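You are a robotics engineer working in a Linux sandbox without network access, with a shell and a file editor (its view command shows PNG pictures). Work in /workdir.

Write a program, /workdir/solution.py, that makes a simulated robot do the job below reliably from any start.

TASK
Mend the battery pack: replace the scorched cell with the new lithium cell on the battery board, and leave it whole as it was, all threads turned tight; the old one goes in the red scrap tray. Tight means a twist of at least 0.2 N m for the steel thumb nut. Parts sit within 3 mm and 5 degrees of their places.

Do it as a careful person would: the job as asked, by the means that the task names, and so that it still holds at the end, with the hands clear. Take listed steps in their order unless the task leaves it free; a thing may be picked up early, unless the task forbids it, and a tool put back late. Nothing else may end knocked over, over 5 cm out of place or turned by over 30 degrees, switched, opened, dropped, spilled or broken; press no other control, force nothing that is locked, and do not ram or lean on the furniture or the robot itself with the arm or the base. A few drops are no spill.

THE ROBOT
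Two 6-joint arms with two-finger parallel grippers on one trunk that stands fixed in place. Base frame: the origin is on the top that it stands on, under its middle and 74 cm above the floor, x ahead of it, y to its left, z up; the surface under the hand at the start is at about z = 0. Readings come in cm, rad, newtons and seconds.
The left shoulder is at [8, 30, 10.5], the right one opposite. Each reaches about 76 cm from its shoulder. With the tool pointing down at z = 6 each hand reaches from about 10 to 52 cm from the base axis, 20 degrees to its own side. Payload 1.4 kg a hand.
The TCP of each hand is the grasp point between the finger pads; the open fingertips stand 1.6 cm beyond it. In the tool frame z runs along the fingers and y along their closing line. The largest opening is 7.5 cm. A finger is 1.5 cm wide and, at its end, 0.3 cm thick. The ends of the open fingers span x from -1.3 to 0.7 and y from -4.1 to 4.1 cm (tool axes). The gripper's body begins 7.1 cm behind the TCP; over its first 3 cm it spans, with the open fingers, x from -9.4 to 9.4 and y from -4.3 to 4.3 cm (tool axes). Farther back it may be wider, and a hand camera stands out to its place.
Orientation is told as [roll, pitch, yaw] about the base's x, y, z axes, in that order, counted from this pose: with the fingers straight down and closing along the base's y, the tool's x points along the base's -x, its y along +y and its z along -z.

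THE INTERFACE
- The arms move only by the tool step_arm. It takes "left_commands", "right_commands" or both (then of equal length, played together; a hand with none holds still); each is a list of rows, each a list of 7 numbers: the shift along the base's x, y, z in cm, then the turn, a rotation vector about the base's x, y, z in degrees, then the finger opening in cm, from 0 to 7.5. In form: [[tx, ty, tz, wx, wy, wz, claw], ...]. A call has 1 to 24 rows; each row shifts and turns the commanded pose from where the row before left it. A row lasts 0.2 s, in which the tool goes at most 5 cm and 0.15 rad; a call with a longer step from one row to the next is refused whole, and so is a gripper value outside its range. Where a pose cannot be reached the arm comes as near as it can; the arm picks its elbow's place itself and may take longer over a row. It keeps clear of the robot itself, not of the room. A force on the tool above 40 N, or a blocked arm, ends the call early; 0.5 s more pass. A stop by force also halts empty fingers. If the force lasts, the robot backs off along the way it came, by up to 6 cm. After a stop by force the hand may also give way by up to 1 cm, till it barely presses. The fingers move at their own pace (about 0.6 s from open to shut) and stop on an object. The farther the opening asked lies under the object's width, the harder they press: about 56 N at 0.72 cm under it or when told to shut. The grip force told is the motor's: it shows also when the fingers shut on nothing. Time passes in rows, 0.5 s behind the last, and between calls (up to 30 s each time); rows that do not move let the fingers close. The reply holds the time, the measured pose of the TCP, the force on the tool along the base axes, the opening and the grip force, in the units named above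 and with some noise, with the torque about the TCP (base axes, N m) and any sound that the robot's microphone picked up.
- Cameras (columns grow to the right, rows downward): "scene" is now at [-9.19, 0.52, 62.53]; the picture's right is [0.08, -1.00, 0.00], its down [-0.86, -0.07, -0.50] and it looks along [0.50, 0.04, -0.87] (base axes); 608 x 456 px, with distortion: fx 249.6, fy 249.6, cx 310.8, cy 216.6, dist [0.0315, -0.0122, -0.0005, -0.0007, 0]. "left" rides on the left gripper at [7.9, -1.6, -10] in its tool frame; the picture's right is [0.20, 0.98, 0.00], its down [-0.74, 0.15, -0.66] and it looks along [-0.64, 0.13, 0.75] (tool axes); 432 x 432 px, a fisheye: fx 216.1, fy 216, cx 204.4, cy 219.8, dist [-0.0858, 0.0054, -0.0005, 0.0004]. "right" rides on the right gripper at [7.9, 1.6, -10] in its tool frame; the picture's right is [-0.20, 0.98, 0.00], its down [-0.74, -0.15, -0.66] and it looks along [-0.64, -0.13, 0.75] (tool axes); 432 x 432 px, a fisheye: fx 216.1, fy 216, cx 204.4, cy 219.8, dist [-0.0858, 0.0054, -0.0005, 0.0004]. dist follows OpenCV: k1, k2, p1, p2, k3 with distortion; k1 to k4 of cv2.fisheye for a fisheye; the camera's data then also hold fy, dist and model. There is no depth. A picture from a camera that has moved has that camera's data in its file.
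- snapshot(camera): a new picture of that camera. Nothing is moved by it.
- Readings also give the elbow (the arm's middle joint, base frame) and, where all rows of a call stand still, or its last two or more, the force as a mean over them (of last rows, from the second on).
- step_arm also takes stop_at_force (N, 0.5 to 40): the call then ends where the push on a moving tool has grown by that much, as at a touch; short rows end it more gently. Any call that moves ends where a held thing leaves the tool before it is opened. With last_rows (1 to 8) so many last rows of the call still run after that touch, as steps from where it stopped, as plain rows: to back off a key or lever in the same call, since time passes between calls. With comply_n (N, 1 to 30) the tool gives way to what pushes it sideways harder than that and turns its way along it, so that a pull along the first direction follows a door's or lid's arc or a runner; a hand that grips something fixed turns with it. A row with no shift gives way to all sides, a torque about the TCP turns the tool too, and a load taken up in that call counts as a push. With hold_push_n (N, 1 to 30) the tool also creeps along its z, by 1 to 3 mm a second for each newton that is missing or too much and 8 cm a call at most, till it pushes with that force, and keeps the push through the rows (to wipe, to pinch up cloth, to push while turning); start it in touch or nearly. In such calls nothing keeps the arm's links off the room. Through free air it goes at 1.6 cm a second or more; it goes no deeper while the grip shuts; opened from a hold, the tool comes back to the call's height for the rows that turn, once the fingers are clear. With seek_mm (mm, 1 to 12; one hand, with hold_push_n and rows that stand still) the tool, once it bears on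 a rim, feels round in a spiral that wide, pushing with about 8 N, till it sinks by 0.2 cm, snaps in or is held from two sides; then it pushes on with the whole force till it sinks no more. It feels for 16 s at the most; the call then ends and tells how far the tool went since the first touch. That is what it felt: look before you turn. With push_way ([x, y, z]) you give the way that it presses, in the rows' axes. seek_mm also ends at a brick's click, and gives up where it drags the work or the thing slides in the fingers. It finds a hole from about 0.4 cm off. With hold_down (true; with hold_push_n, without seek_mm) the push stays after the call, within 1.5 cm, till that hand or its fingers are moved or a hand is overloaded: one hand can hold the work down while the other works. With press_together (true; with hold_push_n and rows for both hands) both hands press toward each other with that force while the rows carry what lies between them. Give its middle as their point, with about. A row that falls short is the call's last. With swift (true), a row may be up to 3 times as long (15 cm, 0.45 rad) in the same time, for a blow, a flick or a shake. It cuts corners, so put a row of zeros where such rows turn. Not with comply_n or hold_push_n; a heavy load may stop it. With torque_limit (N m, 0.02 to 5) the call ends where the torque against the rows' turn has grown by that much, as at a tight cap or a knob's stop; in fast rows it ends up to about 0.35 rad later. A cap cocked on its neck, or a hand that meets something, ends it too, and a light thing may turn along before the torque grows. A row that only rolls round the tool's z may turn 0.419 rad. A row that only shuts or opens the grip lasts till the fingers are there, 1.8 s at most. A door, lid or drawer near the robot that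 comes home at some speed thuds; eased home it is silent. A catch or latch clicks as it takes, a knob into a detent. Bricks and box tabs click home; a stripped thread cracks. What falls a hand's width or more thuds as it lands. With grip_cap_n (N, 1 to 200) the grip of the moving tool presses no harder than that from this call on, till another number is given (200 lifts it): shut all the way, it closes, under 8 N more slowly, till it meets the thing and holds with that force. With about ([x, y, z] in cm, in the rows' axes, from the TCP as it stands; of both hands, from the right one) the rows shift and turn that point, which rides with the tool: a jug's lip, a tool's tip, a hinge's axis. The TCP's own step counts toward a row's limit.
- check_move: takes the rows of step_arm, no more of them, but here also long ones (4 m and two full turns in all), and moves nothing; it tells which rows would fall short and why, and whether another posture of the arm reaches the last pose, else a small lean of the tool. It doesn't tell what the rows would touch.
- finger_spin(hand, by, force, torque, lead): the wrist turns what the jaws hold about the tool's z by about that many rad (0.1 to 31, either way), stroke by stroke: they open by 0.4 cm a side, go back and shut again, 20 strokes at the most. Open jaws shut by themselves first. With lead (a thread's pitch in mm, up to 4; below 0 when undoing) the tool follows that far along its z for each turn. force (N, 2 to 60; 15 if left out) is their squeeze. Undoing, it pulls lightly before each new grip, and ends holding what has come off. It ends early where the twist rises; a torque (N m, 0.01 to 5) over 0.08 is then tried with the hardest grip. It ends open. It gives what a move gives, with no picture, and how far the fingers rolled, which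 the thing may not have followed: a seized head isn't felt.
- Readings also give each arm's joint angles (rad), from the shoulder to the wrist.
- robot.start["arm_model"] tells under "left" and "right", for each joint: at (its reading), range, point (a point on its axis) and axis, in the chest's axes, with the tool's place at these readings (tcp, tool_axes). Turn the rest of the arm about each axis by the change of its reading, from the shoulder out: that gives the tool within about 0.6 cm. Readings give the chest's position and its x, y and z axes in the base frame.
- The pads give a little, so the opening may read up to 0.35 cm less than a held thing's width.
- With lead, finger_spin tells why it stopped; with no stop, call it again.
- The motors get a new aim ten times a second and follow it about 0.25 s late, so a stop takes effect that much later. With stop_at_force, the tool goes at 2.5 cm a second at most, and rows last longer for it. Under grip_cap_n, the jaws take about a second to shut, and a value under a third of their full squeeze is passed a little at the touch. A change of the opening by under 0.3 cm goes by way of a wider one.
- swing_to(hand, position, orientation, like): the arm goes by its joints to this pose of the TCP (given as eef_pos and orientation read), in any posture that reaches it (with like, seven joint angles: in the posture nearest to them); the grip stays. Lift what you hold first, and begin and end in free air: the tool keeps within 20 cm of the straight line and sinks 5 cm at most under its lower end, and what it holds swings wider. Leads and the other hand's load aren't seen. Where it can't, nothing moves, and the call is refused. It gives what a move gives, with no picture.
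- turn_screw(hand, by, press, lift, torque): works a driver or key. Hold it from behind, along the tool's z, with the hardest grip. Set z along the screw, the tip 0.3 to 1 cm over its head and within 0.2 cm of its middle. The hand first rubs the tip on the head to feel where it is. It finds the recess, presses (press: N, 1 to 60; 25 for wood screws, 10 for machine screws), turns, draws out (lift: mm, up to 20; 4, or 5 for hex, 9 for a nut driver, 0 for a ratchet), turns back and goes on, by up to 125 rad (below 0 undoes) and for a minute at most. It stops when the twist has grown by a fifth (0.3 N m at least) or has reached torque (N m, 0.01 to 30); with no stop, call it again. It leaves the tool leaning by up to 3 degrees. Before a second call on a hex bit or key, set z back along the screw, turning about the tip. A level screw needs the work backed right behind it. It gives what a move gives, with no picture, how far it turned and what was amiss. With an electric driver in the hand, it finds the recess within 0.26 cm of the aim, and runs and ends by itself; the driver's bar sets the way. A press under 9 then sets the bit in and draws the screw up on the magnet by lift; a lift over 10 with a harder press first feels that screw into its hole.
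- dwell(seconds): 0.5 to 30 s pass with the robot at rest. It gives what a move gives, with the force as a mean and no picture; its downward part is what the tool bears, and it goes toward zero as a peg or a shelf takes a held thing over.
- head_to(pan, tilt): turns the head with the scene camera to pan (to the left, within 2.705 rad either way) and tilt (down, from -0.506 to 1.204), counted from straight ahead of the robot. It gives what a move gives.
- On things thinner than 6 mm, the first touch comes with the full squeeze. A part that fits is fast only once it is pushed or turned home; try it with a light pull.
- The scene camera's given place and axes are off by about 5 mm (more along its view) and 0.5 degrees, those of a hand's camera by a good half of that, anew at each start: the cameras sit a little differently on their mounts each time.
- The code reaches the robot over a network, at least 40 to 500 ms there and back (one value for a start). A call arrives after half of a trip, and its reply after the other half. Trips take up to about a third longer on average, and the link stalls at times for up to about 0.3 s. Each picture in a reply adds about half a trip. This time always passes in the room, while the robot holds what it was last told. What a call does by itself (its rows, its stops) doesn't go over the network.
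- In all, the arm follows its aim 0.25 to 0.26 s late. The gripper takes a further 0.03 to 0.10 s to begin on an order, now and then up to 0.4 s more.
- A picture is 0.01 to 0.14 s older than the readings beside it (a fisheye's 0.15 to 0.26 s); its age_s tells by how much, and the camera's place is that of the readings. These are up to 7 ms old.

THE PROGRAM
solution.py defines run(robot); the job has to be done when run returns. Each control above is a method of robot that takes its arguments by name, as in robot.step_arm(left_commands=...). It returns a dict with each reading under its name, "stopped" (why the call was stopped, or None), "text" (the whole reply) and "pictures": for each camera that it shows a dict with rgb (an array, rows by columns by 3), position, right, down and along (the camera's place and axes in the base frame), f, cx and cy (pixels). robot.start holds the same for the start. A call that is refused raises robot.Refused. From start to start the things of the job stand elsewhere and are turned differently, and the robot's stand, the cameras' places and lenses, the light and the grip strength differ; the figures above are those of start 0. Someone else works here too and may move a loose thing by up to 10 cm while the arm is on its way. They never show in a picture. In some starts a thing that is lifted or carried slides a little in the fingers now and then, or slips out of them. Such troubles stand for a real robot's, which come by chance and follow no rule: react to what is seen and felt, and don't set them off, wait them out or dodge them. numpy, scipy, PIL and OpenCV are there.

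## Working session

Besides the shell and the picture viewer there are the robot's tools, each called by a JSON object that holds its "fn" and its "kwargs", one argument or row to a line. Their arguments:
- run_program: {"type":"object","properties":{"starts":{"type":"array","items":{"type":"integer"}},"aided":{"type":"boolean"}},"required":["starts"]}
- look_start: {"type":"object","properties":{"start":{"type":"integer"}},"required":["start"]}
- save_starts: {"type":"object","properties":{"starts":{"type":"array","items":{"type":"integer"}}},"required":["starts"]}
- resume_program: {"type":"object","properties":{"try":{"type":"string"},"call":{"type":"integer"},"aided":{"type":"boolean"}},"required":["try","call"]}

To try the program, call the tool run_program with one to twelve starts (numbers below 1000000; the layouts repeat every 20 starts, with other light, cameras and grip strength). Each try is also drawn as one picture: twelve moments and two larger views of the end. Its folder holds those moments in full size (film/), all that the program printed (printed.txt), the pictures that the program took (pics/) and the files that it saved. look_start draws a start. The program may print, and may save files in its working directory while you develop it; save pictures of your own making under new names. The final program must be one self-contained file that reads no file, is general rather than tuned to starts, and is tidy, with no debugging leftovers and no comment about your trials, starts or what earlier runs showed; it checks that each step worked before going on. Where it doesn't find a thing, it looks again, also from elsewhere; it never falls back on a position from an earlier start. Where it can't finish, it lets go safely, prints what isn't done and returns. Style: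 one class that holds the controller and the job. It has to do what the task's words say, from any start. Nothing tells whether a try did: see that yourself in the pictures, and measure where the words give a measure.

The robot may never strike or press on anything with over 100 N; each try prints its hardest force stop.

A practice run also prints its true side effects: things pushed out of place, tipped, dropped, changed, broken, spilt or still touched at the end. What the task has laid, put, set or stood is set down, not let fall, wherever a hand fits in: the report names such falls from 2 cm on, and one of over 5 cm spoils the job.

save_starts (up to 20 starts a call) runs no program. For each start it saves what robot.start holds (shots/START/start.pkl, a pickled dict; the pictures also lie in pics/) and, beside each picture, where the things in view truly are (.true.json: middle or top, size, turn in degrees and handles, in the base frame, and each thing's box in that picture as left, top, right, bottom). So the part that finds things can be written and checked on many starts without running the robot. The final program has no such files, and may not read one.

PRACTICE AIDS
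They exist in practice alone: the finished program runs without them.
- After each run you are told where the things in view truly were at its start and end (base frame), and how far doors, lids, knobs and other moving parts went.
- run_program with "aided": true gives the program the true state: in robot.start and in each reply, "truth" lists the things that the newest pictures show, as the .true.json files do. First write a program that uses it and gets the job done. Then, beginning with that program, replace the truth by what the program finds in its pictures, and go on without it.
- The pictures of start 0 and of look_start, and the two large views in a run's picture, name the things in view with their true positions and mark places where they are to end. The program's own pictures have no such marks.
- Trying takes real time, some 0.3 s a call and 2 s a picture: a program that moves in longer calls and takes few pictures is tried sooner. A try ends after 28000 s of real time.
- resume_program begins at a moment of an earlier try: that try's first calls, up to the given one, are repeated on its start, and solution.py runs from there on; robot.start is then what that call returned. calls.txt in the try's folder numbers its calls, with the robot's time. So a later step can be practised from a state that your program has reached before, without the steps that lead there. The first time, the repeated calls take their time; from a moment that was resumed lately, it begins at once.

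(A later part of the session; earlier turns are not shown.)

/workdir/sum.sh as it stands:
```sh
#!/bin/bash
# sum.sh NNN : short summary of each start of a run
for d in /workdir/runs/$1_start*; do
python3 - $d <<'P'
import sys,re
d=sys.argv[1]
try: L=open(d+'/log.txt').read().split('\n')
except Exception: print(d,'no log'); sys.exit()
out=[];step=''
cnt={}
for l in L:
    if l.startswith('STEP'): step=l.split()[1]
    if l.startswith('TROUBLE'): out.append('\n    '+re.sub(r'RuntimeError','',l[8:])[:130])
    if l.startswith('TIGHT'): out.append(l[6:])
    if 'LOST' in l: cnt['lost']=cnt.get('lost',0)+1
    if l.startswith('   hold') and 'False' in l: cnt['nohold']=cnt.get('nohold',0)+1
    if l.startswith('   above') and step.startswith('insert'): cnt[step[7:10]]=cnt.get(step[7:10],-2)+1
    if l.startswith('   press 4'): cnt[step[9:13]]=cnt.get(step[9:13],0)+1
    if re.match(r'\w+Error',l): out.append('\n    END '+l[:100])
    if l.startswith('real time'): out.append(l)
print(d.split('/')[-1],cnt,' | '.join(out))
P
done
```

{"fn": "run_program", "kwargs": {
  "starts": [100,101,102,103,104,105,106,107,108,109,110,111]
}}

```text
start 100: the program ran to its end; ended at 1359 s after 787 calls; force stops 0; side effects: none; picture: runs/029_start100/film.png
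truly, at the start (base frame, cm): lithium cell middle [32.0, 5.6, 5.5], turned -90.0 degrees; lithium cell middle [32.0, 3.2, 5.5], turned -90.0 degrees; lithium cell middle [36.6, -10.3, 4.3], turned -96.0 degrees; lithium cell middle [32.0, -1.6, 5.5], turned -90.0 degrees; contact bar middle [32.0, 2.0, 9.2], turned -90.0 degrees; steel thumb nut middle [32.0, 8.8, 10.4], turned -90.0 degrees; steel thumb nut middle [32.0, -4.8, 10.4], turned -90.0 degrees; scorched cell middle [32.0, 0.8, 5.5], turned -90.0 degrees; scrap top [33.0, 26.0, 1.4], turned -90.0 degrees; red scrap tray middle [33.0, 26.0, 2.4], turned -90.0 degrees; cell holder middle [32.0, 2.0, 5.8], turned -90.0 degrees; battery board middle [35.0, 2.0, 1.3], turned -90.0 degrees; battery leaflet middle [65.9, -2.0, 13.3], turned -92.0 degrees
truly, at the end (base frame, cm): lithium cell middle [31.5, 5.7, 5.5], turned -89.0 degrees; lithium cell middle [31.6, 3.3, 5.5], turned -89.0 degrees; lithium cell middle [31.6, 0.9, 5.5], turned -38.0 degrees; lithium cell middle [31.7, -1.5, 5.5], turned -89.0 degrees; contact bar middle [31.6, 2.1, 9.2], turned -88.0 degrees; steel thumb nut middle [31.4, 8.9, 10.4], turned 46.0 degrees; steel thumb nut middle [31.8, -4.7, 10.4], turned -2.0 degrees; scorched cell middle [32.9, 25.8, 4.7], turned -15.0 degrees; scrap top [33.0, 26.0, 1.4], turned -90.0 degrees; red scrap tray middle [33.0, 26.0, 2.4], turned -90.0 degrees; cell holder middle [31.6, 2.1, 5.8], turned -89.0 degrees; battery board middle [35.0, 2.0, 1.3], turned -90.0 degrees; battery leaflet middle [65.9, -2.0, 13.3], turned -92.0 degrees

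start 101: the program ran to its end; ended at 1196 s after 653 calls; force stops 0; side effects: none; picture: runs/029_start101/film.png
truly, at the start (base frame, cm): lithium cell middle [27.0, 0.6, 5.5], turned -90.0 degrees; lithium cell middle [27.0, -1.8, 5.5], turned -90.0 degrees; lithium cell middle [36.7, -17.0, 4.3], turned 28.0 degrees; lithium cell middle [27.0, -6.6, 5.5], turned -90.0 degrees; contact bar middle [27.0, -3.0, 9.2], turned -90.0 degrees; steel thumb nut middle [27.0, 3.8, 10.4], turned -90.0 degrees; steel thumb nut middle [27.0, -9.8, 10.4], turned -90.0 degrees; scorched cell middle [27.0, -4.2, 5.5], turned -90.0 degrees; scrap top [28.0, 21.0, 1.4], turned -90.0 degrees; red scrap tray middle [28.0, 21.0, 2.4], turned -90.0 degrees; battery board middle [30.0, -3.0, 1.3], turned -90.0 degrees; cell holder middle [27.0, -3.0, 5.8], turned -90.0 degrees; battery leaflet middle [60.0, -2.9, 13.3], turned -92.0 degrees; blue t-shirt middle [31.7, 70.7, 3.2], its own corners (two of the hem, then the upper outer ends) [[29.5, 68.1, 0.1], [30.4, 74.4, 0.1], [29.4, 79.7, 0.1], [35.6, 67.2, 0.1]], the middle of its top edge [32.8, 72.7, 5.8], 18% lying open
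truly, at the end (base frame, cm): lithium cell middle [26.9, 1.1, 5.5], turned -93.0 degrees; lithium cell middle [26.8, -1.3, 5.5], turned -93.0 degrees; lithium cell middle [26.7, -3.7, 5.5], turned 78.0 degrees; lithium cell middle [26.6, -6.1, 5.5], turned -93.0 degrees; contact bar middle [26.8, -2.5, 9.2], turned -93.0 degrees; steel thumb nut middle [27.1, 4.3, 10.4], turned -61.0 degrees; steel thumb nut middle [26.4, -9.3, 10.4], turned -96.0 degrees; scorched cell middle [27.5, 20.9, 4.7], turned -29.0 degrees; scrap top [28.0, 21.0, 1.4], turned -90.0 degrees; red scrap tray middle [28.0, 21.0, 2.4], turned -90.0 degrees; battery board middle [30.0, -3.0, 1.3], turned -90.0 degrees; cell holder middle [26.8, -2.5, 5.8], turned -93.0 degrees; battery leaflet middle [60.0, -2.9, 13.3], turned -92.0 degrees; blue t-shirt middle [31.7, 70.7, 3.2], its own corners (two of the hem, then the upper outer ends) [[29.5, 68.1, 0.1], [30.4, 74.4, 0.1], [29.4, 79.7, 0.1], [35.6, 67.2, 0.1]], the middle of its top edge [32.8, 72.7, 5.8], 18% lying open

start 102: the program ran to its end; ended at 1338 s after 706 calls; force stops 0; side effects: none; picture: runs/029_start102/film.png
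truly, at the start (base frame, cm): lithium cell middle [32.0, 5.6, 5.5], turned -90.0 degrees; lithium cell middle [32.0, 3.2, 5.5], turned -90.0 degrees; lithium cell middle [35.1, -22.0, 4.3], turned -44.0 degrees; lithium cell middle [32.0, -1.6, 5.5], turned -90.0 degrees; contact bar middle [32.0, 2.0, 9.2], turned -90.0 degrees; steel thumb nut middle [32.0, 8.8, 10.4], turned -90.0 degrees; steel thumb nut middle [32.0, -4.8, 10.4], turned -90.0 degrees; scorched cell middle [32.0, 0.8, 5.5], turned -90.0 degrees; scrap top [33.0, 26.0, 1.4], turned -90.0 degrees; red scrap tray middle [33.0, 26.0, 2.4], turned -90.0 degrees; cell holder middle [32.0, 2.0, 5.8], turned -90.0 degrees; battery board middle [35.0, 2.0, 1.3], turned -90.0 degrees; battery leaflet middle [65.6, -2.2, 13.3], turned -87.0 degrees
truly, at the end (base frame, cm): lithium cell middle [31.2, 6.3, 5.5], turned -90.0 degrees; lithium cell middle [31.3, 3.9, 5.5], turned -90.0 degrees; lithium cell middle [31.4, 1.5, 5.5], turned 21.0 degrees; lithium cell middle [31.5, -0.9, 5.5], turned -92.0 degrees; contact bar middle [31.4, 2.8, 9.2], turned -88.0 degrees; steel thumb nut middle [31.1, 9.5, 10.4], turned -2.0 degrees; steel thumb nut middle [31.6, -4.1, 10.4], turned 161.0 degrees; scorched cell middle [32.7, 25.7, 4.7], turned -15.0 degrees; scrap top [33.0, 26.0, 1.4], turned -90.0 degrees; red scrap tray middle [33.0, 26.0, 2.4], turned -90.0 degrees; cell holder middle [31.4, 2.7, 5.8], turned -88.0 degrees; battery board middle [35.0, 2.0, 1.3], turned -90.0 degrees; battery leaflet middle [65.6, -2.2, 13.3], turned -87.0 degrees

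start 103: the program ran to its end; ended at 1192 s after 709 calls; force stops 0; side effects: none; picture: runs/029_start103/film.png
truly, at the start (base frame, cm): lithium cell middle [27.0, -9.4, 5.5], turned -90.0 degrees; lithium cell middle [27.0, -11.8, 5.5], turned -90.0 degrees; lithium cell middle [19.6, -19.2, 4.3], turned 44.0 degrees; lithium cell middle [27.0, -16.6, 5.5], turned -90.0 degrees; contact bar middle [27.0, -13.0, 9.2], turned -90.0 degrees; steel thumb nut middle [27.0, -6.2, 10.4], turned -90.0 degrees; steel thumb nut middle [27.0, -19.8, 10.4], turned -90.0 degrees; scorched cell middle [27.0, -14.2, 5.5], turned -90.0 degrees; scrap top [28.0, 11.0, 1.4], turned -90.0 degrees; battery board middle [30.0, -13.0, 1.3], turned -90.0 degrees; cell holder middle [27.0, -13.0, 5.8], turned -90.0 degrees; red scrap tray middle [28.0, 11.0, 2.4], turned -90.0 degrees; battery leaflet middle [60.0, -14.9, 13.3], turned -89.0 degrees; blue t-shirt middle [31.7, 60.7, 3.2], its own corners (two of the hem, then the upper outer ends) [[29.5, 58.1, 0.1], [30.4, 64.4, 0.1], [29.4, 69.7, 0.1], [35.6, 57.2, 0.1]], the middle of its top edge [32.8, 62.7, 5.8], 18% lying open
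truly, at the end (base frame, cm): lithium cell middle [26.5, -9.2, 5.5], turned -89.0 degrees; lithium cell middle [26.6, -11.6, 5.5], turned -89.0 degrees; lithium cell middle [26.7, -14.0, 5.5], turned 120.0 degrees; lithium cell middle [26.7, -16.3, 5.5], turned -89.0 degrees; contact bar middle [26.6, -12.8, 9.2], turned -89.0 degrees; steel thumb nut middle [26.5, -6.0, 10.4], turned -63.0 degrees; steel thumb nut middle [26.7, -19.6, 10.4], turned 1.0 degrees; scorched cell middle [27.9, 10.5, 4.7], turned -121.0 degrees; scrap top [28.0, 11.0, 1.4], turned -90.0 degrees; battery board middle [30.0, -13.0, 1.3], turned -90.0 degrees; cell holder middle [26.6, -12.8, 5.8], turned -89.0 degrees; battery leaflet middle [60.0, -14.9, 13.3], turned -89.0 degrees; red scrap tray middle [28.0, 11.0, 2.4], turned -90.0 degrees; blue t-shirt middle [31.7, 60.7, 3.2], its own corners (two of the hem, then the upper outer ends) [[29.5, 58.1, 0.1], [30.4, 64.4, 0.1], [29.4, 69.7, 0.1], [35.6, 57.2, 0.1]], the middle of its top edge [32.8, 62.7, 5.8], 18% lying open

start 104: the program ran to its end; ended at 1361 s after 788 calls; force stops 0; side effects: none; picture: runs/029_start104/film.png
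truly, at the start (base frame, cm): lithium cell middle [32.0, 5.6, 5.5], turned -90.0 degrees; lithium cell middle [32.0, 3.2, 5.5], turned -90.0 degrees; lithium cell middle [28.4, -23.0, 4.3], turned 14.0 degrees; lithium cell middle [32.0, -1.6, 5.5], turned -90.0 degrees; contact bar middle [32.0, 2.0, 9.2], turned -90.0 degrees; steel thumb nut middle [32.0, 8.8, 10.4], turned -90.0 degrees; steel thumb nut middle [32.0, -4.8, 10.4], turned -90.0 degrees; scorched cell middle [32.0, 0.8, 5.5], turned -90.0 degrees; scrap top [33.0, 26.0, 1.4], turned -90.0 degrees; red scrap tray middle [33.0, 26.0, 2.4], turned -90.0 degrees; cell holder middle [32.0, 2.0, 5.8], turned -90.0 degrees; battery board middle [35.0, 2.0, 1.3], turned -90.0 degrees; battery leaflet middle [66.0, 5.0, 13.3], turned -88.0 degrees
truly, at the end (base frame, cm): lithium cell middle [31.0, 5.6, 5.5], turned -88.0 degrees; lithium cell middle [31.1, 3.2, 5.5], turned -88.0 degrees; lithium cell middle [31.1, 0.8, 5.5], turned 84.0 degrees; lithium cell middle [31.2, -1.6, 5.5], turned -88.0 degrees; contact bar middle [31.1, 2.0, 9.2], turned -89.0 degrees; steel thumb nut middle [30.9, 8.8, 10.4], turned 66.0 degrees; steel thumb nut middle [31.3, -4.8, 10.4], turned 30.0 degrees; scorched cell middle [33.0, 25.7, 4.7], turned -14.0 degrees; scrap top [33.0, 26.0, 1.4], turned -90.0 degrees; red scrap tray middle [33.0, 26.0, 2.4], turned -90.0 degrees; cell holder middle [31.1, 2.0, 5.8], turned -88.0 degrees; battery board middle [35.0, 2.0, 1.3], turned -90.0 degrees; battery leaflet middle [66.0, 5.0, 13.3], turned -88.0 degrees

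start 105: the program ran to its end; ended at 1403 s after 673 calls; force stops 0; side effects: none; picture: runs/029_start105/film.png
truly, at the start (base frame, cm): lithium cell middle [32.0, -4.4, 5.5], turned -90.0 degrees; lithium cell middle [32.0, -6.8, 5.5], turned -90.0 degrees; lithium cell middle [30.4, -36.4, 4.3], turned -90.0 degrees; lithium cell middle [32.0, -11.6, 5.5], turned -90.0 degrees; contact bar middle [32.0, -8.0, 9.2], turned -90.0 degrees; steel thumb nut middle [32.0, -1.2, 10.4], turned -90.0 degrees; steel thumb nut middle [32.0, -14.8, 10.4], turned -90.0 degrees; scorched cell middle [32.0, -9.2, 5.5], turned -90.0 degrees; scrap top [33.0, 16.0, 1.4], turned -90.0 degrees; red scrap tray middle [33.0, 16.0, 2.4], turned -90.0 degrees; battery board middle [35.0, -8.0, 1.3], turned -90.0 degrees; cell holder middle [32.0, -8.0, 5.8], turned -90.0 degrees; battery leaflet middle [65.1, -1.4, 13.3], turned -89.0 degrees; blue t-shirt middle [36.7, 65.7, 3.2], its own corners (two of the hem, then the upper outer ends) [[34.5, 63.1, 0.1], [35.4, 69.4, 0.1], [34.4, 74.7, 0.1], [40.6, 62.2, 0.1]], the middle of its top edge [37.8, 67.7, 5.8], 18% lying open
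truly, at the end (base frame, cm): lithium cell middle [31.2, -4.2, 5.5], turned -89.0 degrees; lithium cell middle [31.2, -6.6, 5.5], turned -89.0 degrees; lithium cell middle [31.3, -9.0, 5.5], turned 16.0 degrees; lithium cell middle [31.3, -11.4, 5.5], turned -90.0 degrees; contact bar middle [31.2, -7.8, 9.2], turned -89.0 degrees; steel thumb nut middle [31.1, -1.0, 10.4], turned 26.0 degrees; steel thumb nut middle [31.3, -14.6, 10.4], turned -40.0 degrees; scorched cell middle [32.9, 15.9, 4.7], turned -30.0 degrees; scrap top [33.0, 16.0, 1.4], turned -90.0 degrees; red scrap tray middle [33.0, 16.0, 2.4], turned -90.0 degrees; battery board middle [35.0, -8.0, 1.3], turned -90.0 degrees; cell holder middle [31.2, -7.8, 5.8], turned -89.0 degrees; battery leaflet middle [65.1, -1.4, 13.3], turned -89.0 degrees; blue t-shirt middle [36.7, 65.7, 3.2], its own corners (two of the hem, then the upper outer ends) [[34.5, 63.1, 0.1], [35.4, 69.4, 0.1], [34.4, 74.7, 0.1], [40.6, 62.2, 0.1]], the middle of its top edge [37.8, 67.7, 5.8], 18% lying open

start 106: the program ran to its end; ended at 1853 s after 1026 calls; force stops 0; side effects: none; picture: runs/029_start106/film.png
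truly, at the start (base frame, cm): lithium cell middle [32.0, 5.6, 5.5], turned -90.0 degrees; lithium cell middle [32.0, 3.2, 5.5], turned -90.0 degrees; lithium cell middle [27.7, -15.4, 4.3], turned -80.0 degrees; lithium cell middle [32.0, -1.6, 5.5], turned -90.0 degrees; contact bar middle [32.0, 2.0, 9.2], turned -90.0 degrees; steel thumb nut middle [32.0, 8.8, 10.4], turned -90.0 degrees; steel thumb nut middle [32.0, -4.8, 10.4], turned -90.0 degrees; scorched cell middle [32.0, 0.8, 5.5], turned -90.0 degrees; scrap top [33.0, 26.0, 1.4], turned -90.0 degrees; red scrap tray middle [33.0, 26.0, 2.4], turned -90.0 degrees; cell holder middle [32.0, 2.0, 5.8], turned -90.0 degrees; battery board middle [35.0, 2.0, 1.3], turned -90.0 degrees; battery leaflet middle [65.8, 3.3, 13.3], turned -92.0 degrees
truly, at the end (base frame, cm): lithium cell middle [31.3, 5.7, 5.5], turned -86.0 degrees; lithium cell middle [31.5, 3.3, 5.5], turned -86.0 degrees; lithium cell middle [11.1, 67.2, 0.9], turned 120.0 degrees; lithium cell middle [31.9, -1.5, 5.5], turned -86.0 degrees; contact bar middle [44.1, 21.4, 1.5], turned -90.0 degrees; steel thumb nut middle [24.4, 15.6, 1.7], turned 4.0 degrees; steel thumb nut middle [37.7, -29.5, 1.7], turned -117.0 degrees; scorched cell middle [32.9, 25.8, 4.7], turned -15.0 degrees; scrap top [33.0, 26.0, 1.4], turned -90.0 degrees; red scrap tray middle [33.0, 26.0, 2.4], turned -90.0 degrees; cell holder middle [31.6, 2.1, 5.8], turned -86.0 degrees; battery board middle [35.0, 2.0, 1.3], turned -90.0 degrees; battery leaflet middle [65.8, 3.3, 13.3], turned -92.0 degrees
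Not done: put in the new cell (the new cell is not to be seen).
Not done: put back the contact bar.
Not done: screw on the right nut.
Not done: screw on the left nut.

start 107: the program ran to its end; ended at 1279 s after 694 calls; force stops 0; side effects: none; picture: runs/029_start107/film.png
truly, at the start (base frame, cm): lithium cell middle [32.0, 0.6, 5.5], turned -90.0 degrees; lithium cell middle [32.0, -1.8, 5.5], turned -90.0 degrees; lithium cell middle [30.6, -30.7, 4.3], turned 12.0 degrees; lithium cell middle [32.0, -6.6, 5.5], turned -90.0 degrees; contact bar middle [32.0, -3.0, 9.2], turned -90.0 degrees; steel thumb nut middle [32.0, 3.8, 10.4], turned -90.0 degrees; steel thumb nut middle [32.0, -9.8, 10.4], turned -90.0 degrees; scorched cell middle [32.0, -4.2, 5.5], turned -90.0 degrees; scrap top [33.0, 21.0, 1.4], turned -90.0 degrees; red scrap tray middle [33.0, 21.0, 2.4], turned -90.0 degrees; battery board middle [35.0, -3.0, 1.3], turned -90.0 degrees; cell holder middle [32.0, -3.0, 5.8], turned -90.0 degrees; battery leaflet middle [65.9, -0.2, 13.3], turned -89.0 degrees; blue t-shirt middle [36.7, 70.7, 3.2], its own corners (two of the hem, then the upper outer ends) [[34.5, 68.1, 0.1], [35.4, 74.4, 0.1], [34.4, 79.7, 0.1], [40.6, 67.2, 0.1]], the middle of its top edge [37.8, 72.7, 5.8], 18% lying open
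truly, at the end (base frame, cm): lithium cell middle [31.9, 0.8, 5.5], turned -91.0 degrees; lithium cell middle [31.9, -1.6, 5.5], turned -91.0 degrees; lithium cell middle [31.9, -4.0, 5.5], turned 98.0 degrees; lithium cell middle [31.8, -6.4, 5.5], turned -91.0 degrees; contact bar middle [31.8, -2.9, 9.2], turned -91.0 degrees; steel thumb nut middle [32.0, 4.0, 10.4], turned -144.0 degrees; steel thumb nut middle [31.8, -9.6, 10.4], turned 73.0 degrees; scorched cell middle [32.6, 20.8, 4.7], turned -15.0 degrees; scrap top [33.0, 21.0, 1.4], turned -90.0 degrees; red scrap tray middle [33.0, 21.0, 2.4], turned -90.0 degrees; battery board middle [35.0, -3.0, 1.3], turned -90.0 degrees; cell holder middle [31.9, -2.8, 5.8], turned -91.0 degrees; battery leaflet middle [65.9, -0.2, 13.3], turned -89.0 degrees

start 108: the program ran to its end; ended at 1181 s after 643 calls; force stops 0; side effects: none; picture: runs/029_start108/film.png
truly, at the start (base frame, cm): lithium cell middle [32.0, -4.4, 5.5], turned -90.0 degrees; lithium cell middle [32.0, -6.8, 5.5], turned -90.0 degrees; lithium cell middle [34.0, 4.3, 4.3], turned -70.0 degrees; lithium cell middle [32.0, -11.6, 5.5], turned -90.0 degrees; contact bar middle [32.0, -8.0, 9.2], turned -90.0 degrees; steel thumb nut middle [32.0, -1.2, 10.4], turned -90.0 degrees; steel thumb nut middle [32.0, -14.8, 10.4], turned -90.0 degrees; scorched cell middle [32.0, -9.2, 5.5], turned -90.0 degrees; scrap top [33.0, 16.0, 1.4], turned -90.0 degrees; red scrap tray middle [33.0, 16.0, 2.4], turned -90.0 degrees; battery board middle [35.0, -8.0, 1.3], turned -90.0 degrees; cell holder middle [32.0, -8.0, 5.8], turned -90.0 degrees; battery leaflet middle [65.8, -7.3, 13.3], turned -91.0 degrees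; blue t-shirt middle [36.7, 65.7, 3.2], its own corners (two of the hem, then the upper outer ends) [[34.5, 63.1, 0.1], [35.4, 69.4, 0.1], [34.4, 74.7, 0.1], [40.6, 62.2, 0.1]], the middle of its top edge [37.8, 67.7, 5.8], 18% lying open
truly, at the end (base frame, cm): lithium cell middle [31.4, -4.5, 5.5], turned -92.0 degrees; lithium cell middle [31.3, -6.9, 5.5], turned -92.0 degrees; lithium cell middle [31.2, -9.3, 5.5], turned -41.0 degrees; lithium cell middle [31.1, -11.7, 5.5], turned -92.0 degrees; contact bar middle [31.3, -8.1, 9.2], turned -93.0 degrees; steel thumb nut middle [31.6, -1.3, 10.4], turned -52.0 degrees; steel thumb nut middle [30.9, -14.9, 10.4], turned -104.0 degrees; scorched cell middle [32.8, 15.9, 4.7], turned -30.0 degrees; scrap top [33.0, 16.0, 1.4], turned -90.0 degrees; red scrap tray middle [33.0, 16.0, 2.4], turned -90.0 degrees; battery board middle [35.0, -8.0, 1.3], turned -90.0 degrees; cell holder middle [31.3, -8.1, 5.8], turned -93.0 degrees; battery leaflet middle [65.8, -7.3, 13.3], turned -91.0 degrees; blue t-shirt middle [36.7, 65.7, 3.2], its own corners (two of the hem, then the upper outer ends) [[34.5, 63.1, 0.1], [35.4, 69.4, 0.1], [34.4, 74.7, 0.1], [40.6, 62.2, 0.1]], the middle of its top edge [37.8, 67.7, 5.8], 18% lying open

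start 109: the program ran to its end; ended at 1224 s after 734 calls; force stops 0; side effects: none; picture: runs/029_start109/film.png
truly, at the start (base frame, cm): lithium cell middle [27.0, 5.6, 5.5], turned -90.0 degrees; lithium cell middle [27.0, 3.2, 5.5], turned -90.0 degrees; lithium cell middle [17.1, -17.5, 4.3], turned -125.0 degrees; lithium cell middle [27.0, -1.6, 5.5], turned -90.0 degrees; contact bar middle [27.0, 2.0, 9.2], turned -90.0 degrees; steel thumb nut middle [27.0, 8.8, 10.4], turned -90.0 degrees; steel thumb nut middle [27.0, -4.8, 10.4], turned -90.0 degrees; scorched cell middle [27.0, 0.8, 5.5], turned -90.0 degrees; scrap top [28.0, 26.0, 1.4], turned -90.0 degrees; red scrap tray middle [28.0, 26.0, 2.4], turned -90.0 degrees; battery leaflet middle [60.1, 6.4, 13.3], turned -88.0 degrees; battery board middle [30.0, 2.0, 1.3], turned -90.0 degrees; cell holder middle [27.0, 2.0, 5.8], turned -90.0 degrees
truly, at the end (base frame, cm): lithium cell middle [26.3, 5.7, 5.5], turned -93.0 degrees; lithium cell middle [26.2, 3.3, 5.5], turned -93.0 degrees; lithium cell middle [26.1, 0.9, 5.5], turned -77.0 degrees; lithium cell middle [26.0, -1.4, 5.5], turned -93.0 degrees; contact bar middle [26.2, 2.2, 9.2], turned -93.0 degrees; steel thumb nut middle [26.5, 8.9, 10.4], turned -8.0 degrees; steel thumb nut middle [25.9, -4.6, 10.4], turned 101.0 degrees; scorched cell middle [27.7, 25.9, 4.7], turned -14.0 degrees; scrap top [28.0, 26.0, 1.4], turned -90.0 degrees; red scrap tray middle [28.0, 26.0, 2.4], turned -90.0 degrees; battery leaflet middle [60.1, 6.4, 13.3], turned -88.0 degrees; battery board middle [30.0, 2.0, 1.3], turned -90.0 degrees; cell holder middle [26.2, 2.1, 5.8], turned -93.0 degrees

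start 110: the program ran to its end; ended at 1399 s after 751 calls; force stops 0; side effects: none; picture: runs/029_start110/film.png
truly, at the start (base frame, cm): lithium cell middle [32.0, 0.6, 5.5], turned -90.0 degrees; lithium cell middle [32.0, -1.8, 5.5], turned -90.0 degrees; lithium cell middle [25.6, -17.1, 4.3], turned 121.0 degrees; lithium cell middle [32.0, -6.6, 5.5], turned -90.0 degrees; contact bar middle [32.0, -3.0, 9.2], turned -90.0 degrees; steel thumb nut middle [32.0, 3.8, 10.4], turned -90.0 degrees; steel thumb nut middle [32.0, -9.8, 10.4], turned -90.0 degrees; scorched cell middle [32.0, -4.2, 5.5], turned -90.0 degrees; scrap top [33.0, 21.0, 1.4], turned -90.0 degrees; red scrap tray middle [33.0, 21.0, 2.4], turned -90.0 degrees; battery board middle [35.0, -3.0, 1.3], turned -90.0 degrees; cell holder middle [32.0, -3.0, 5.8], turned -90.0 degrees; battery leaflet middle [65.1, -3.8, 13.3], turned -88.0 degrees; blue t-shirt middle [36.7, 70.7, 3.2], its own corners (two of the hem, then the upper outer ends) [[34.5, 68.1, 0.1], [35.4, 74.4, 0.1], [34.4, 79.7, 0.1], [40.6, 67.2, 0.1]], the middle of its top edge [37.8, 72.7, 5.8], 18% lying open
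truly, at the end (base frame, cm): lithium cell middle [30.5, 0.7, 5.5], turned -83.0 degrees; lithium cell middle [30.7, -1.7, 5.5], turned -87.0 degrees; lithium cell middle [31.0, -4.0, 5.5], turned 178.0 degrees; lithium cell middle [31.2, -6.5, 5.5], turned -85.0 degrees; contact bar middle [30.9, -2.8, 9.2], turned -84.0 degrees; steel thumb nut middle [30.1, 3.9, 10.4], turned 66.0 degrees; steel thumb nut middle [31.5, -9.6, 10.4], turned 0.0 degrees; scorched cell middle [32.8, 20.7, 4.7], turned -15.0 degrees; scrap top [33.1, 21.0, 1.4], turned -90.0 degrees; red scrap tray middle [33.1, 21.0, 2.4], turned -90.0 degrees; battery board middle [35.1, -3.0, 1.3], turned -90.0 degrees; cell holder middle [30.8, -2.8, 5.8], turned -84.0 degrees; battery leaflet middle [65.1, -3.8, 13.3], turned -88.0 degrees; blue t-shirt middle [36.7, 70.7, 3.2], its own corners (two of the hem, then the upper outer ends) [[34.5, 68.1, 0.1], [35.4, 74.4, 0.1], [34.4, 79.7, 0.1], [40.6, 67.2, 0.1]], the middle of its top edge [37.8, 72.7, 5.8], 18% lying open

start 111: the program ran to its end; ended at 1472 s after 1067 calls; force stops 0; side effects: none; picture: runs/029_start111/film.png
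truly, at the start (base frame, cm): lithium cell middle [27.0, -9.4, 5.5], turned -90.0 degrees; lithium cell middle [27.0, -11.8, 5.5], turned -90.0 degrees; lithium cell middle [22.9, -32.7, 4.3], turned 142.0 degrees; lithium cell middle [27.0, -16.6, 5.5], turned -90.0 degrees; contact bar middle [27.0, -13.0, 9.2], turned -90.0 degrees; steel thumb nut middle [27.0, -6.2, 10.4], turned -90.0 degrees; steel thumb nut middle [27.0, -19.8, 10.4], turned -90.0 degrees; scorched cell middle [27.0, -14.2, 5.5], turned -90.0 degrees; scrap top [29.5, 3.3, 1.4], turned -11.0 degrees; battery board middle [30.0, -13.0, 1.3], turned -90.0 degrees; cell holder middle [27.0, -13.0, 5.8], turned -90.0 degrees; battery leaflet middle [61.1, -14.8, 13.3], turned -89.0 degrees; red scrap tray middle [29.5, 3.3, 2.4], turned -11.0 degrees; blue t-shirt middle [31.7, 60.7, 3.2], its own corners (two of the hem, then the upper outer ends) [[29.5, 58.1, 0.1], [30.4, 64.4, 0.1], [29.4, 69.7, 0.1], [35.6, 57.2, 0.1]], the middle of its top edge [32.8, 62.7, 5.8], 18% lying open
truly, at the end (base frame, cm): lithium cell middle [27.2, -9.4, 5.5], turned -92.0 degrees; lithium cell middle [27.1, -11.8, 5.5], turned -92.0 degrees; lithium cell middle [32.8, -44.5, 1.9], turned -120.0 degrees; lithium cell middle [27.0, -16.6, 5.5], turned -95.0 degrees; contact bar middle [40.4, -2.7, 1.5], turned -90.0 degrees; steel thumb nut middle [37.2, -14.7, 1.7], turned -43.0 degrees; steel thumb nut middle [37.3, -22.0, 1.7], turned -45.0 degrees; scorched cell middle [29.4, 2.9, 4.7], turned -134.0 degrees; scrap top [29.5, 3.3, 1.4], turned -11.0 degrees; battery board middle [30.0, -13.0, 1.3], turned -90.0 degrees; cell holder middle [27.1, -13.0, 5.8], turned -92.0 degrees; battery leaflet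 middle [61.1, -14.8, 13.3], turned -89.0 degrees; red scrap tray middle [29.5, 3.3, 2.4], turned -11.0 degrees; blue t-shirt middle [31.7, 60.7, 3.2], its own corners (two of the hem, then the upper outer ends) [[29.5, 58.1, 0.1], [30.4, 64.4, 0.1], [29.4, 69.7, 0.1], [35.6, 57.2, 0.1]], the middle of its top edge [32.8, 62.7, 5.8], 18% lying open
Not done: put in the new cell (the new cell is out of reach).
Not done: put back the contact bar.
Not done: screw on the right nut.
Not done: screw on the left nut.
```

```bash
cd /workdir; ./sum.sh 029; cat ctx.sh
```

```text
029_start100 {'new': 1, 'con': 1, 'righ': 4, 'left': 1} 
    insert_newcell ('the new cell is not where it was') # 311 t 538.5 | 
    screw_on_rightnut ('the right nut slipped out of the fingers') # 421 t 691.5 | True turns -0.25 -0.25 | True turns -0.40 -0.41 | real time 3337 cpu 42 sim 1359.4
029_start101 {'new': 1, 'con': 1, 'righ': 1, 'left': 1} True turns -0.24 -0.25 | True turns -0.29 -0.32 | real time 2903 cpu 31 sim 1195.8
029_start102 {'new': 1, 'lost': 1, 'con': 1, 'righ': 1, 'left': 1} False turns -0.37 -0.50 | True turns -0.62 -0.63 | True turns -0.45 -0.46 | real time 3275 cpu 30 sim 1338.3
029_start103 {'new': 1, 'con': 1, 'righ': 1, 'left': 1} 
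    take_off_rightnut ('the right nut slipped out of the fingers') # 118 t 219.4 | 
    take_off_contactbar ('the contact bar slipped out of the fingers') # 264 t 467.1 | 
    insert_contactbar ('the contact bar slipped out of the fingers') # 373 t 612.9 | True turns 0.01 -0.03 | True turns -0.41 -0.41 | real time 3056 cpu 72 sim 1191.6
029_start104 {'new': 1, 'con': 1, 'righ': 2, 'left': 1} 
    insert_contactbar ('the contact bar slipped out of the fingers') # 340 t 580.1 | 
    screw_on_rightnut ('the right nut slipped out of the fingers') # 398 t 675.1 | True turns -0.29 -0.33 | 
    screw_on_leftnut ('the left nut is not where it was') # 631 t 1064.9 | True turns -0.42 -0.42 | real time 3277 cpu 64 sim 1360.7
029_start105 {'new': 1, 'con': 1, 'righ': 1, 'left': 1} 
    insert_newcell ('the new cell is not where it was') # 295 t 623.6 | True turns -0.21 -0.23 | True turns -0.08 -0.09 | real time 3303 cpu 35 sim 1403.1
029_start106 {'lost': 4} 
    insert_newcell ('the new cell slipped out of the fingers') # 305 t 600.4 | 
    insert_newcell ('the new cell slipped out of the fingers') # 423 t 799.4 | 
    insert_newcell ('the new cell is out of reach') # 671 t 1224.4 | 
    insert_newcell ('the new cell slipped out of the fingers') # 770 t 1396.8 | 
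    insert_newcell ('the new cell is not to be seen') # 963 t 1742.5 | 
    insert_newcell ('the new cell is not to be seen') # 1024 t 1847.9 | real time 3718 cpu 143 sim 1853.0
029_start107 {'new': 1, 'con': 7, 'righ': 1, 'left': 1} True turns -0.26 -0.26 | 
    screw_on_leftnut ('the left nut is not where it was') # 539 t 967.9 | True turns -0.26 -0.26 | real time 3166 cpu 38 sim 1278.7
029_start108 {'new': 1, 'lost': 1, 'con': 1, 'righ': 1, 'left': 1} True turns -0.35 -0.35 | True turns -0.22 -0.23 | real time 2895 cpu 32 sim 1181.1
029_start109 {'new': 1, 'con': 1, 'lost': 2, 'righ': 1, 'left': 1} 
    screw_on_rightnut ('the right nut is not where it was') # 365 t 598.6 | 
    screw_on_rightnut ('the right nut has slid in the fingers') # 390 t 635.7 | False turns 0.13 0.01 | True turns -0.04 -0.06 | True turns -0.44 -0.45 | real time 3024 cpu 37 sim 1223.8
029_start110 {'new': 1, 'con': 1, 'righ': 1, 'left': 1, 'lost': 1} 
    take_off_contactbar ('the contact bar slipped out of the fingers') # 244 t 497.7 | 
    insert_newcell ('the new cell is not where it was') # 305 t 610.0 | True turns -0.03 -0.06 | True turns -0.26 -0.29 | real time 3451 cpu 65 sim 1398.8
029_start111 {'nohold': 5} 
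    insert_newcell ('the new cell cannot be lined up with its place') # 323 t 534.3 | 
    insert_newcell ('the new cell slipped out of the fingers') # 439 t 682.0 | 
    insert_newcell ('the new cell is out of reach') # 661 t 961.5 | 
    insert_newcell ('the new cell is out of reach') # 864 t 1212.5 | 
    insert_newcell ('the new cell is out of reach') # 1065 t 1465.5 | real time 3109 cpu 152 sim 1471.5
#!/bin/bash
# ctx.sh run pattern nth before after
python3 - "$@" <<'P'
import sys,re
run,pat,n,b,a=sys.argv[1],sys.argv[2],int(sys.argv[3]),int(sys.argv[4]),int(sys.argv[5])
L=open('/workdir/runs/%s/log.txt'%run).read().split('\n')
i=[k for k,l in enumerate(L) if re.search(pat,l)][n]
for l in L[max(0,i-b):i+a+1]:
    if l.startswith('STATE'): continue
    l=re.sub(r' d 0\.\d+ off \[.*?\] \[.*?\] pack',' pack',l); l=re.sub(r' true yaw \S+','',l); l=l.replace('; the commanded pose is now the measured one','').replace('step_arm ','').replace(' hand)',')')
    l=re.sub(r'\[ +','[',l); l=re.sub(r' +\]',']',l); l=re.sub(r'(?<=\S) +',' ',l); l=re.sub(r'(?<![\d])0\.(?=\d)','.',l)
    print(l[:200])
P
```

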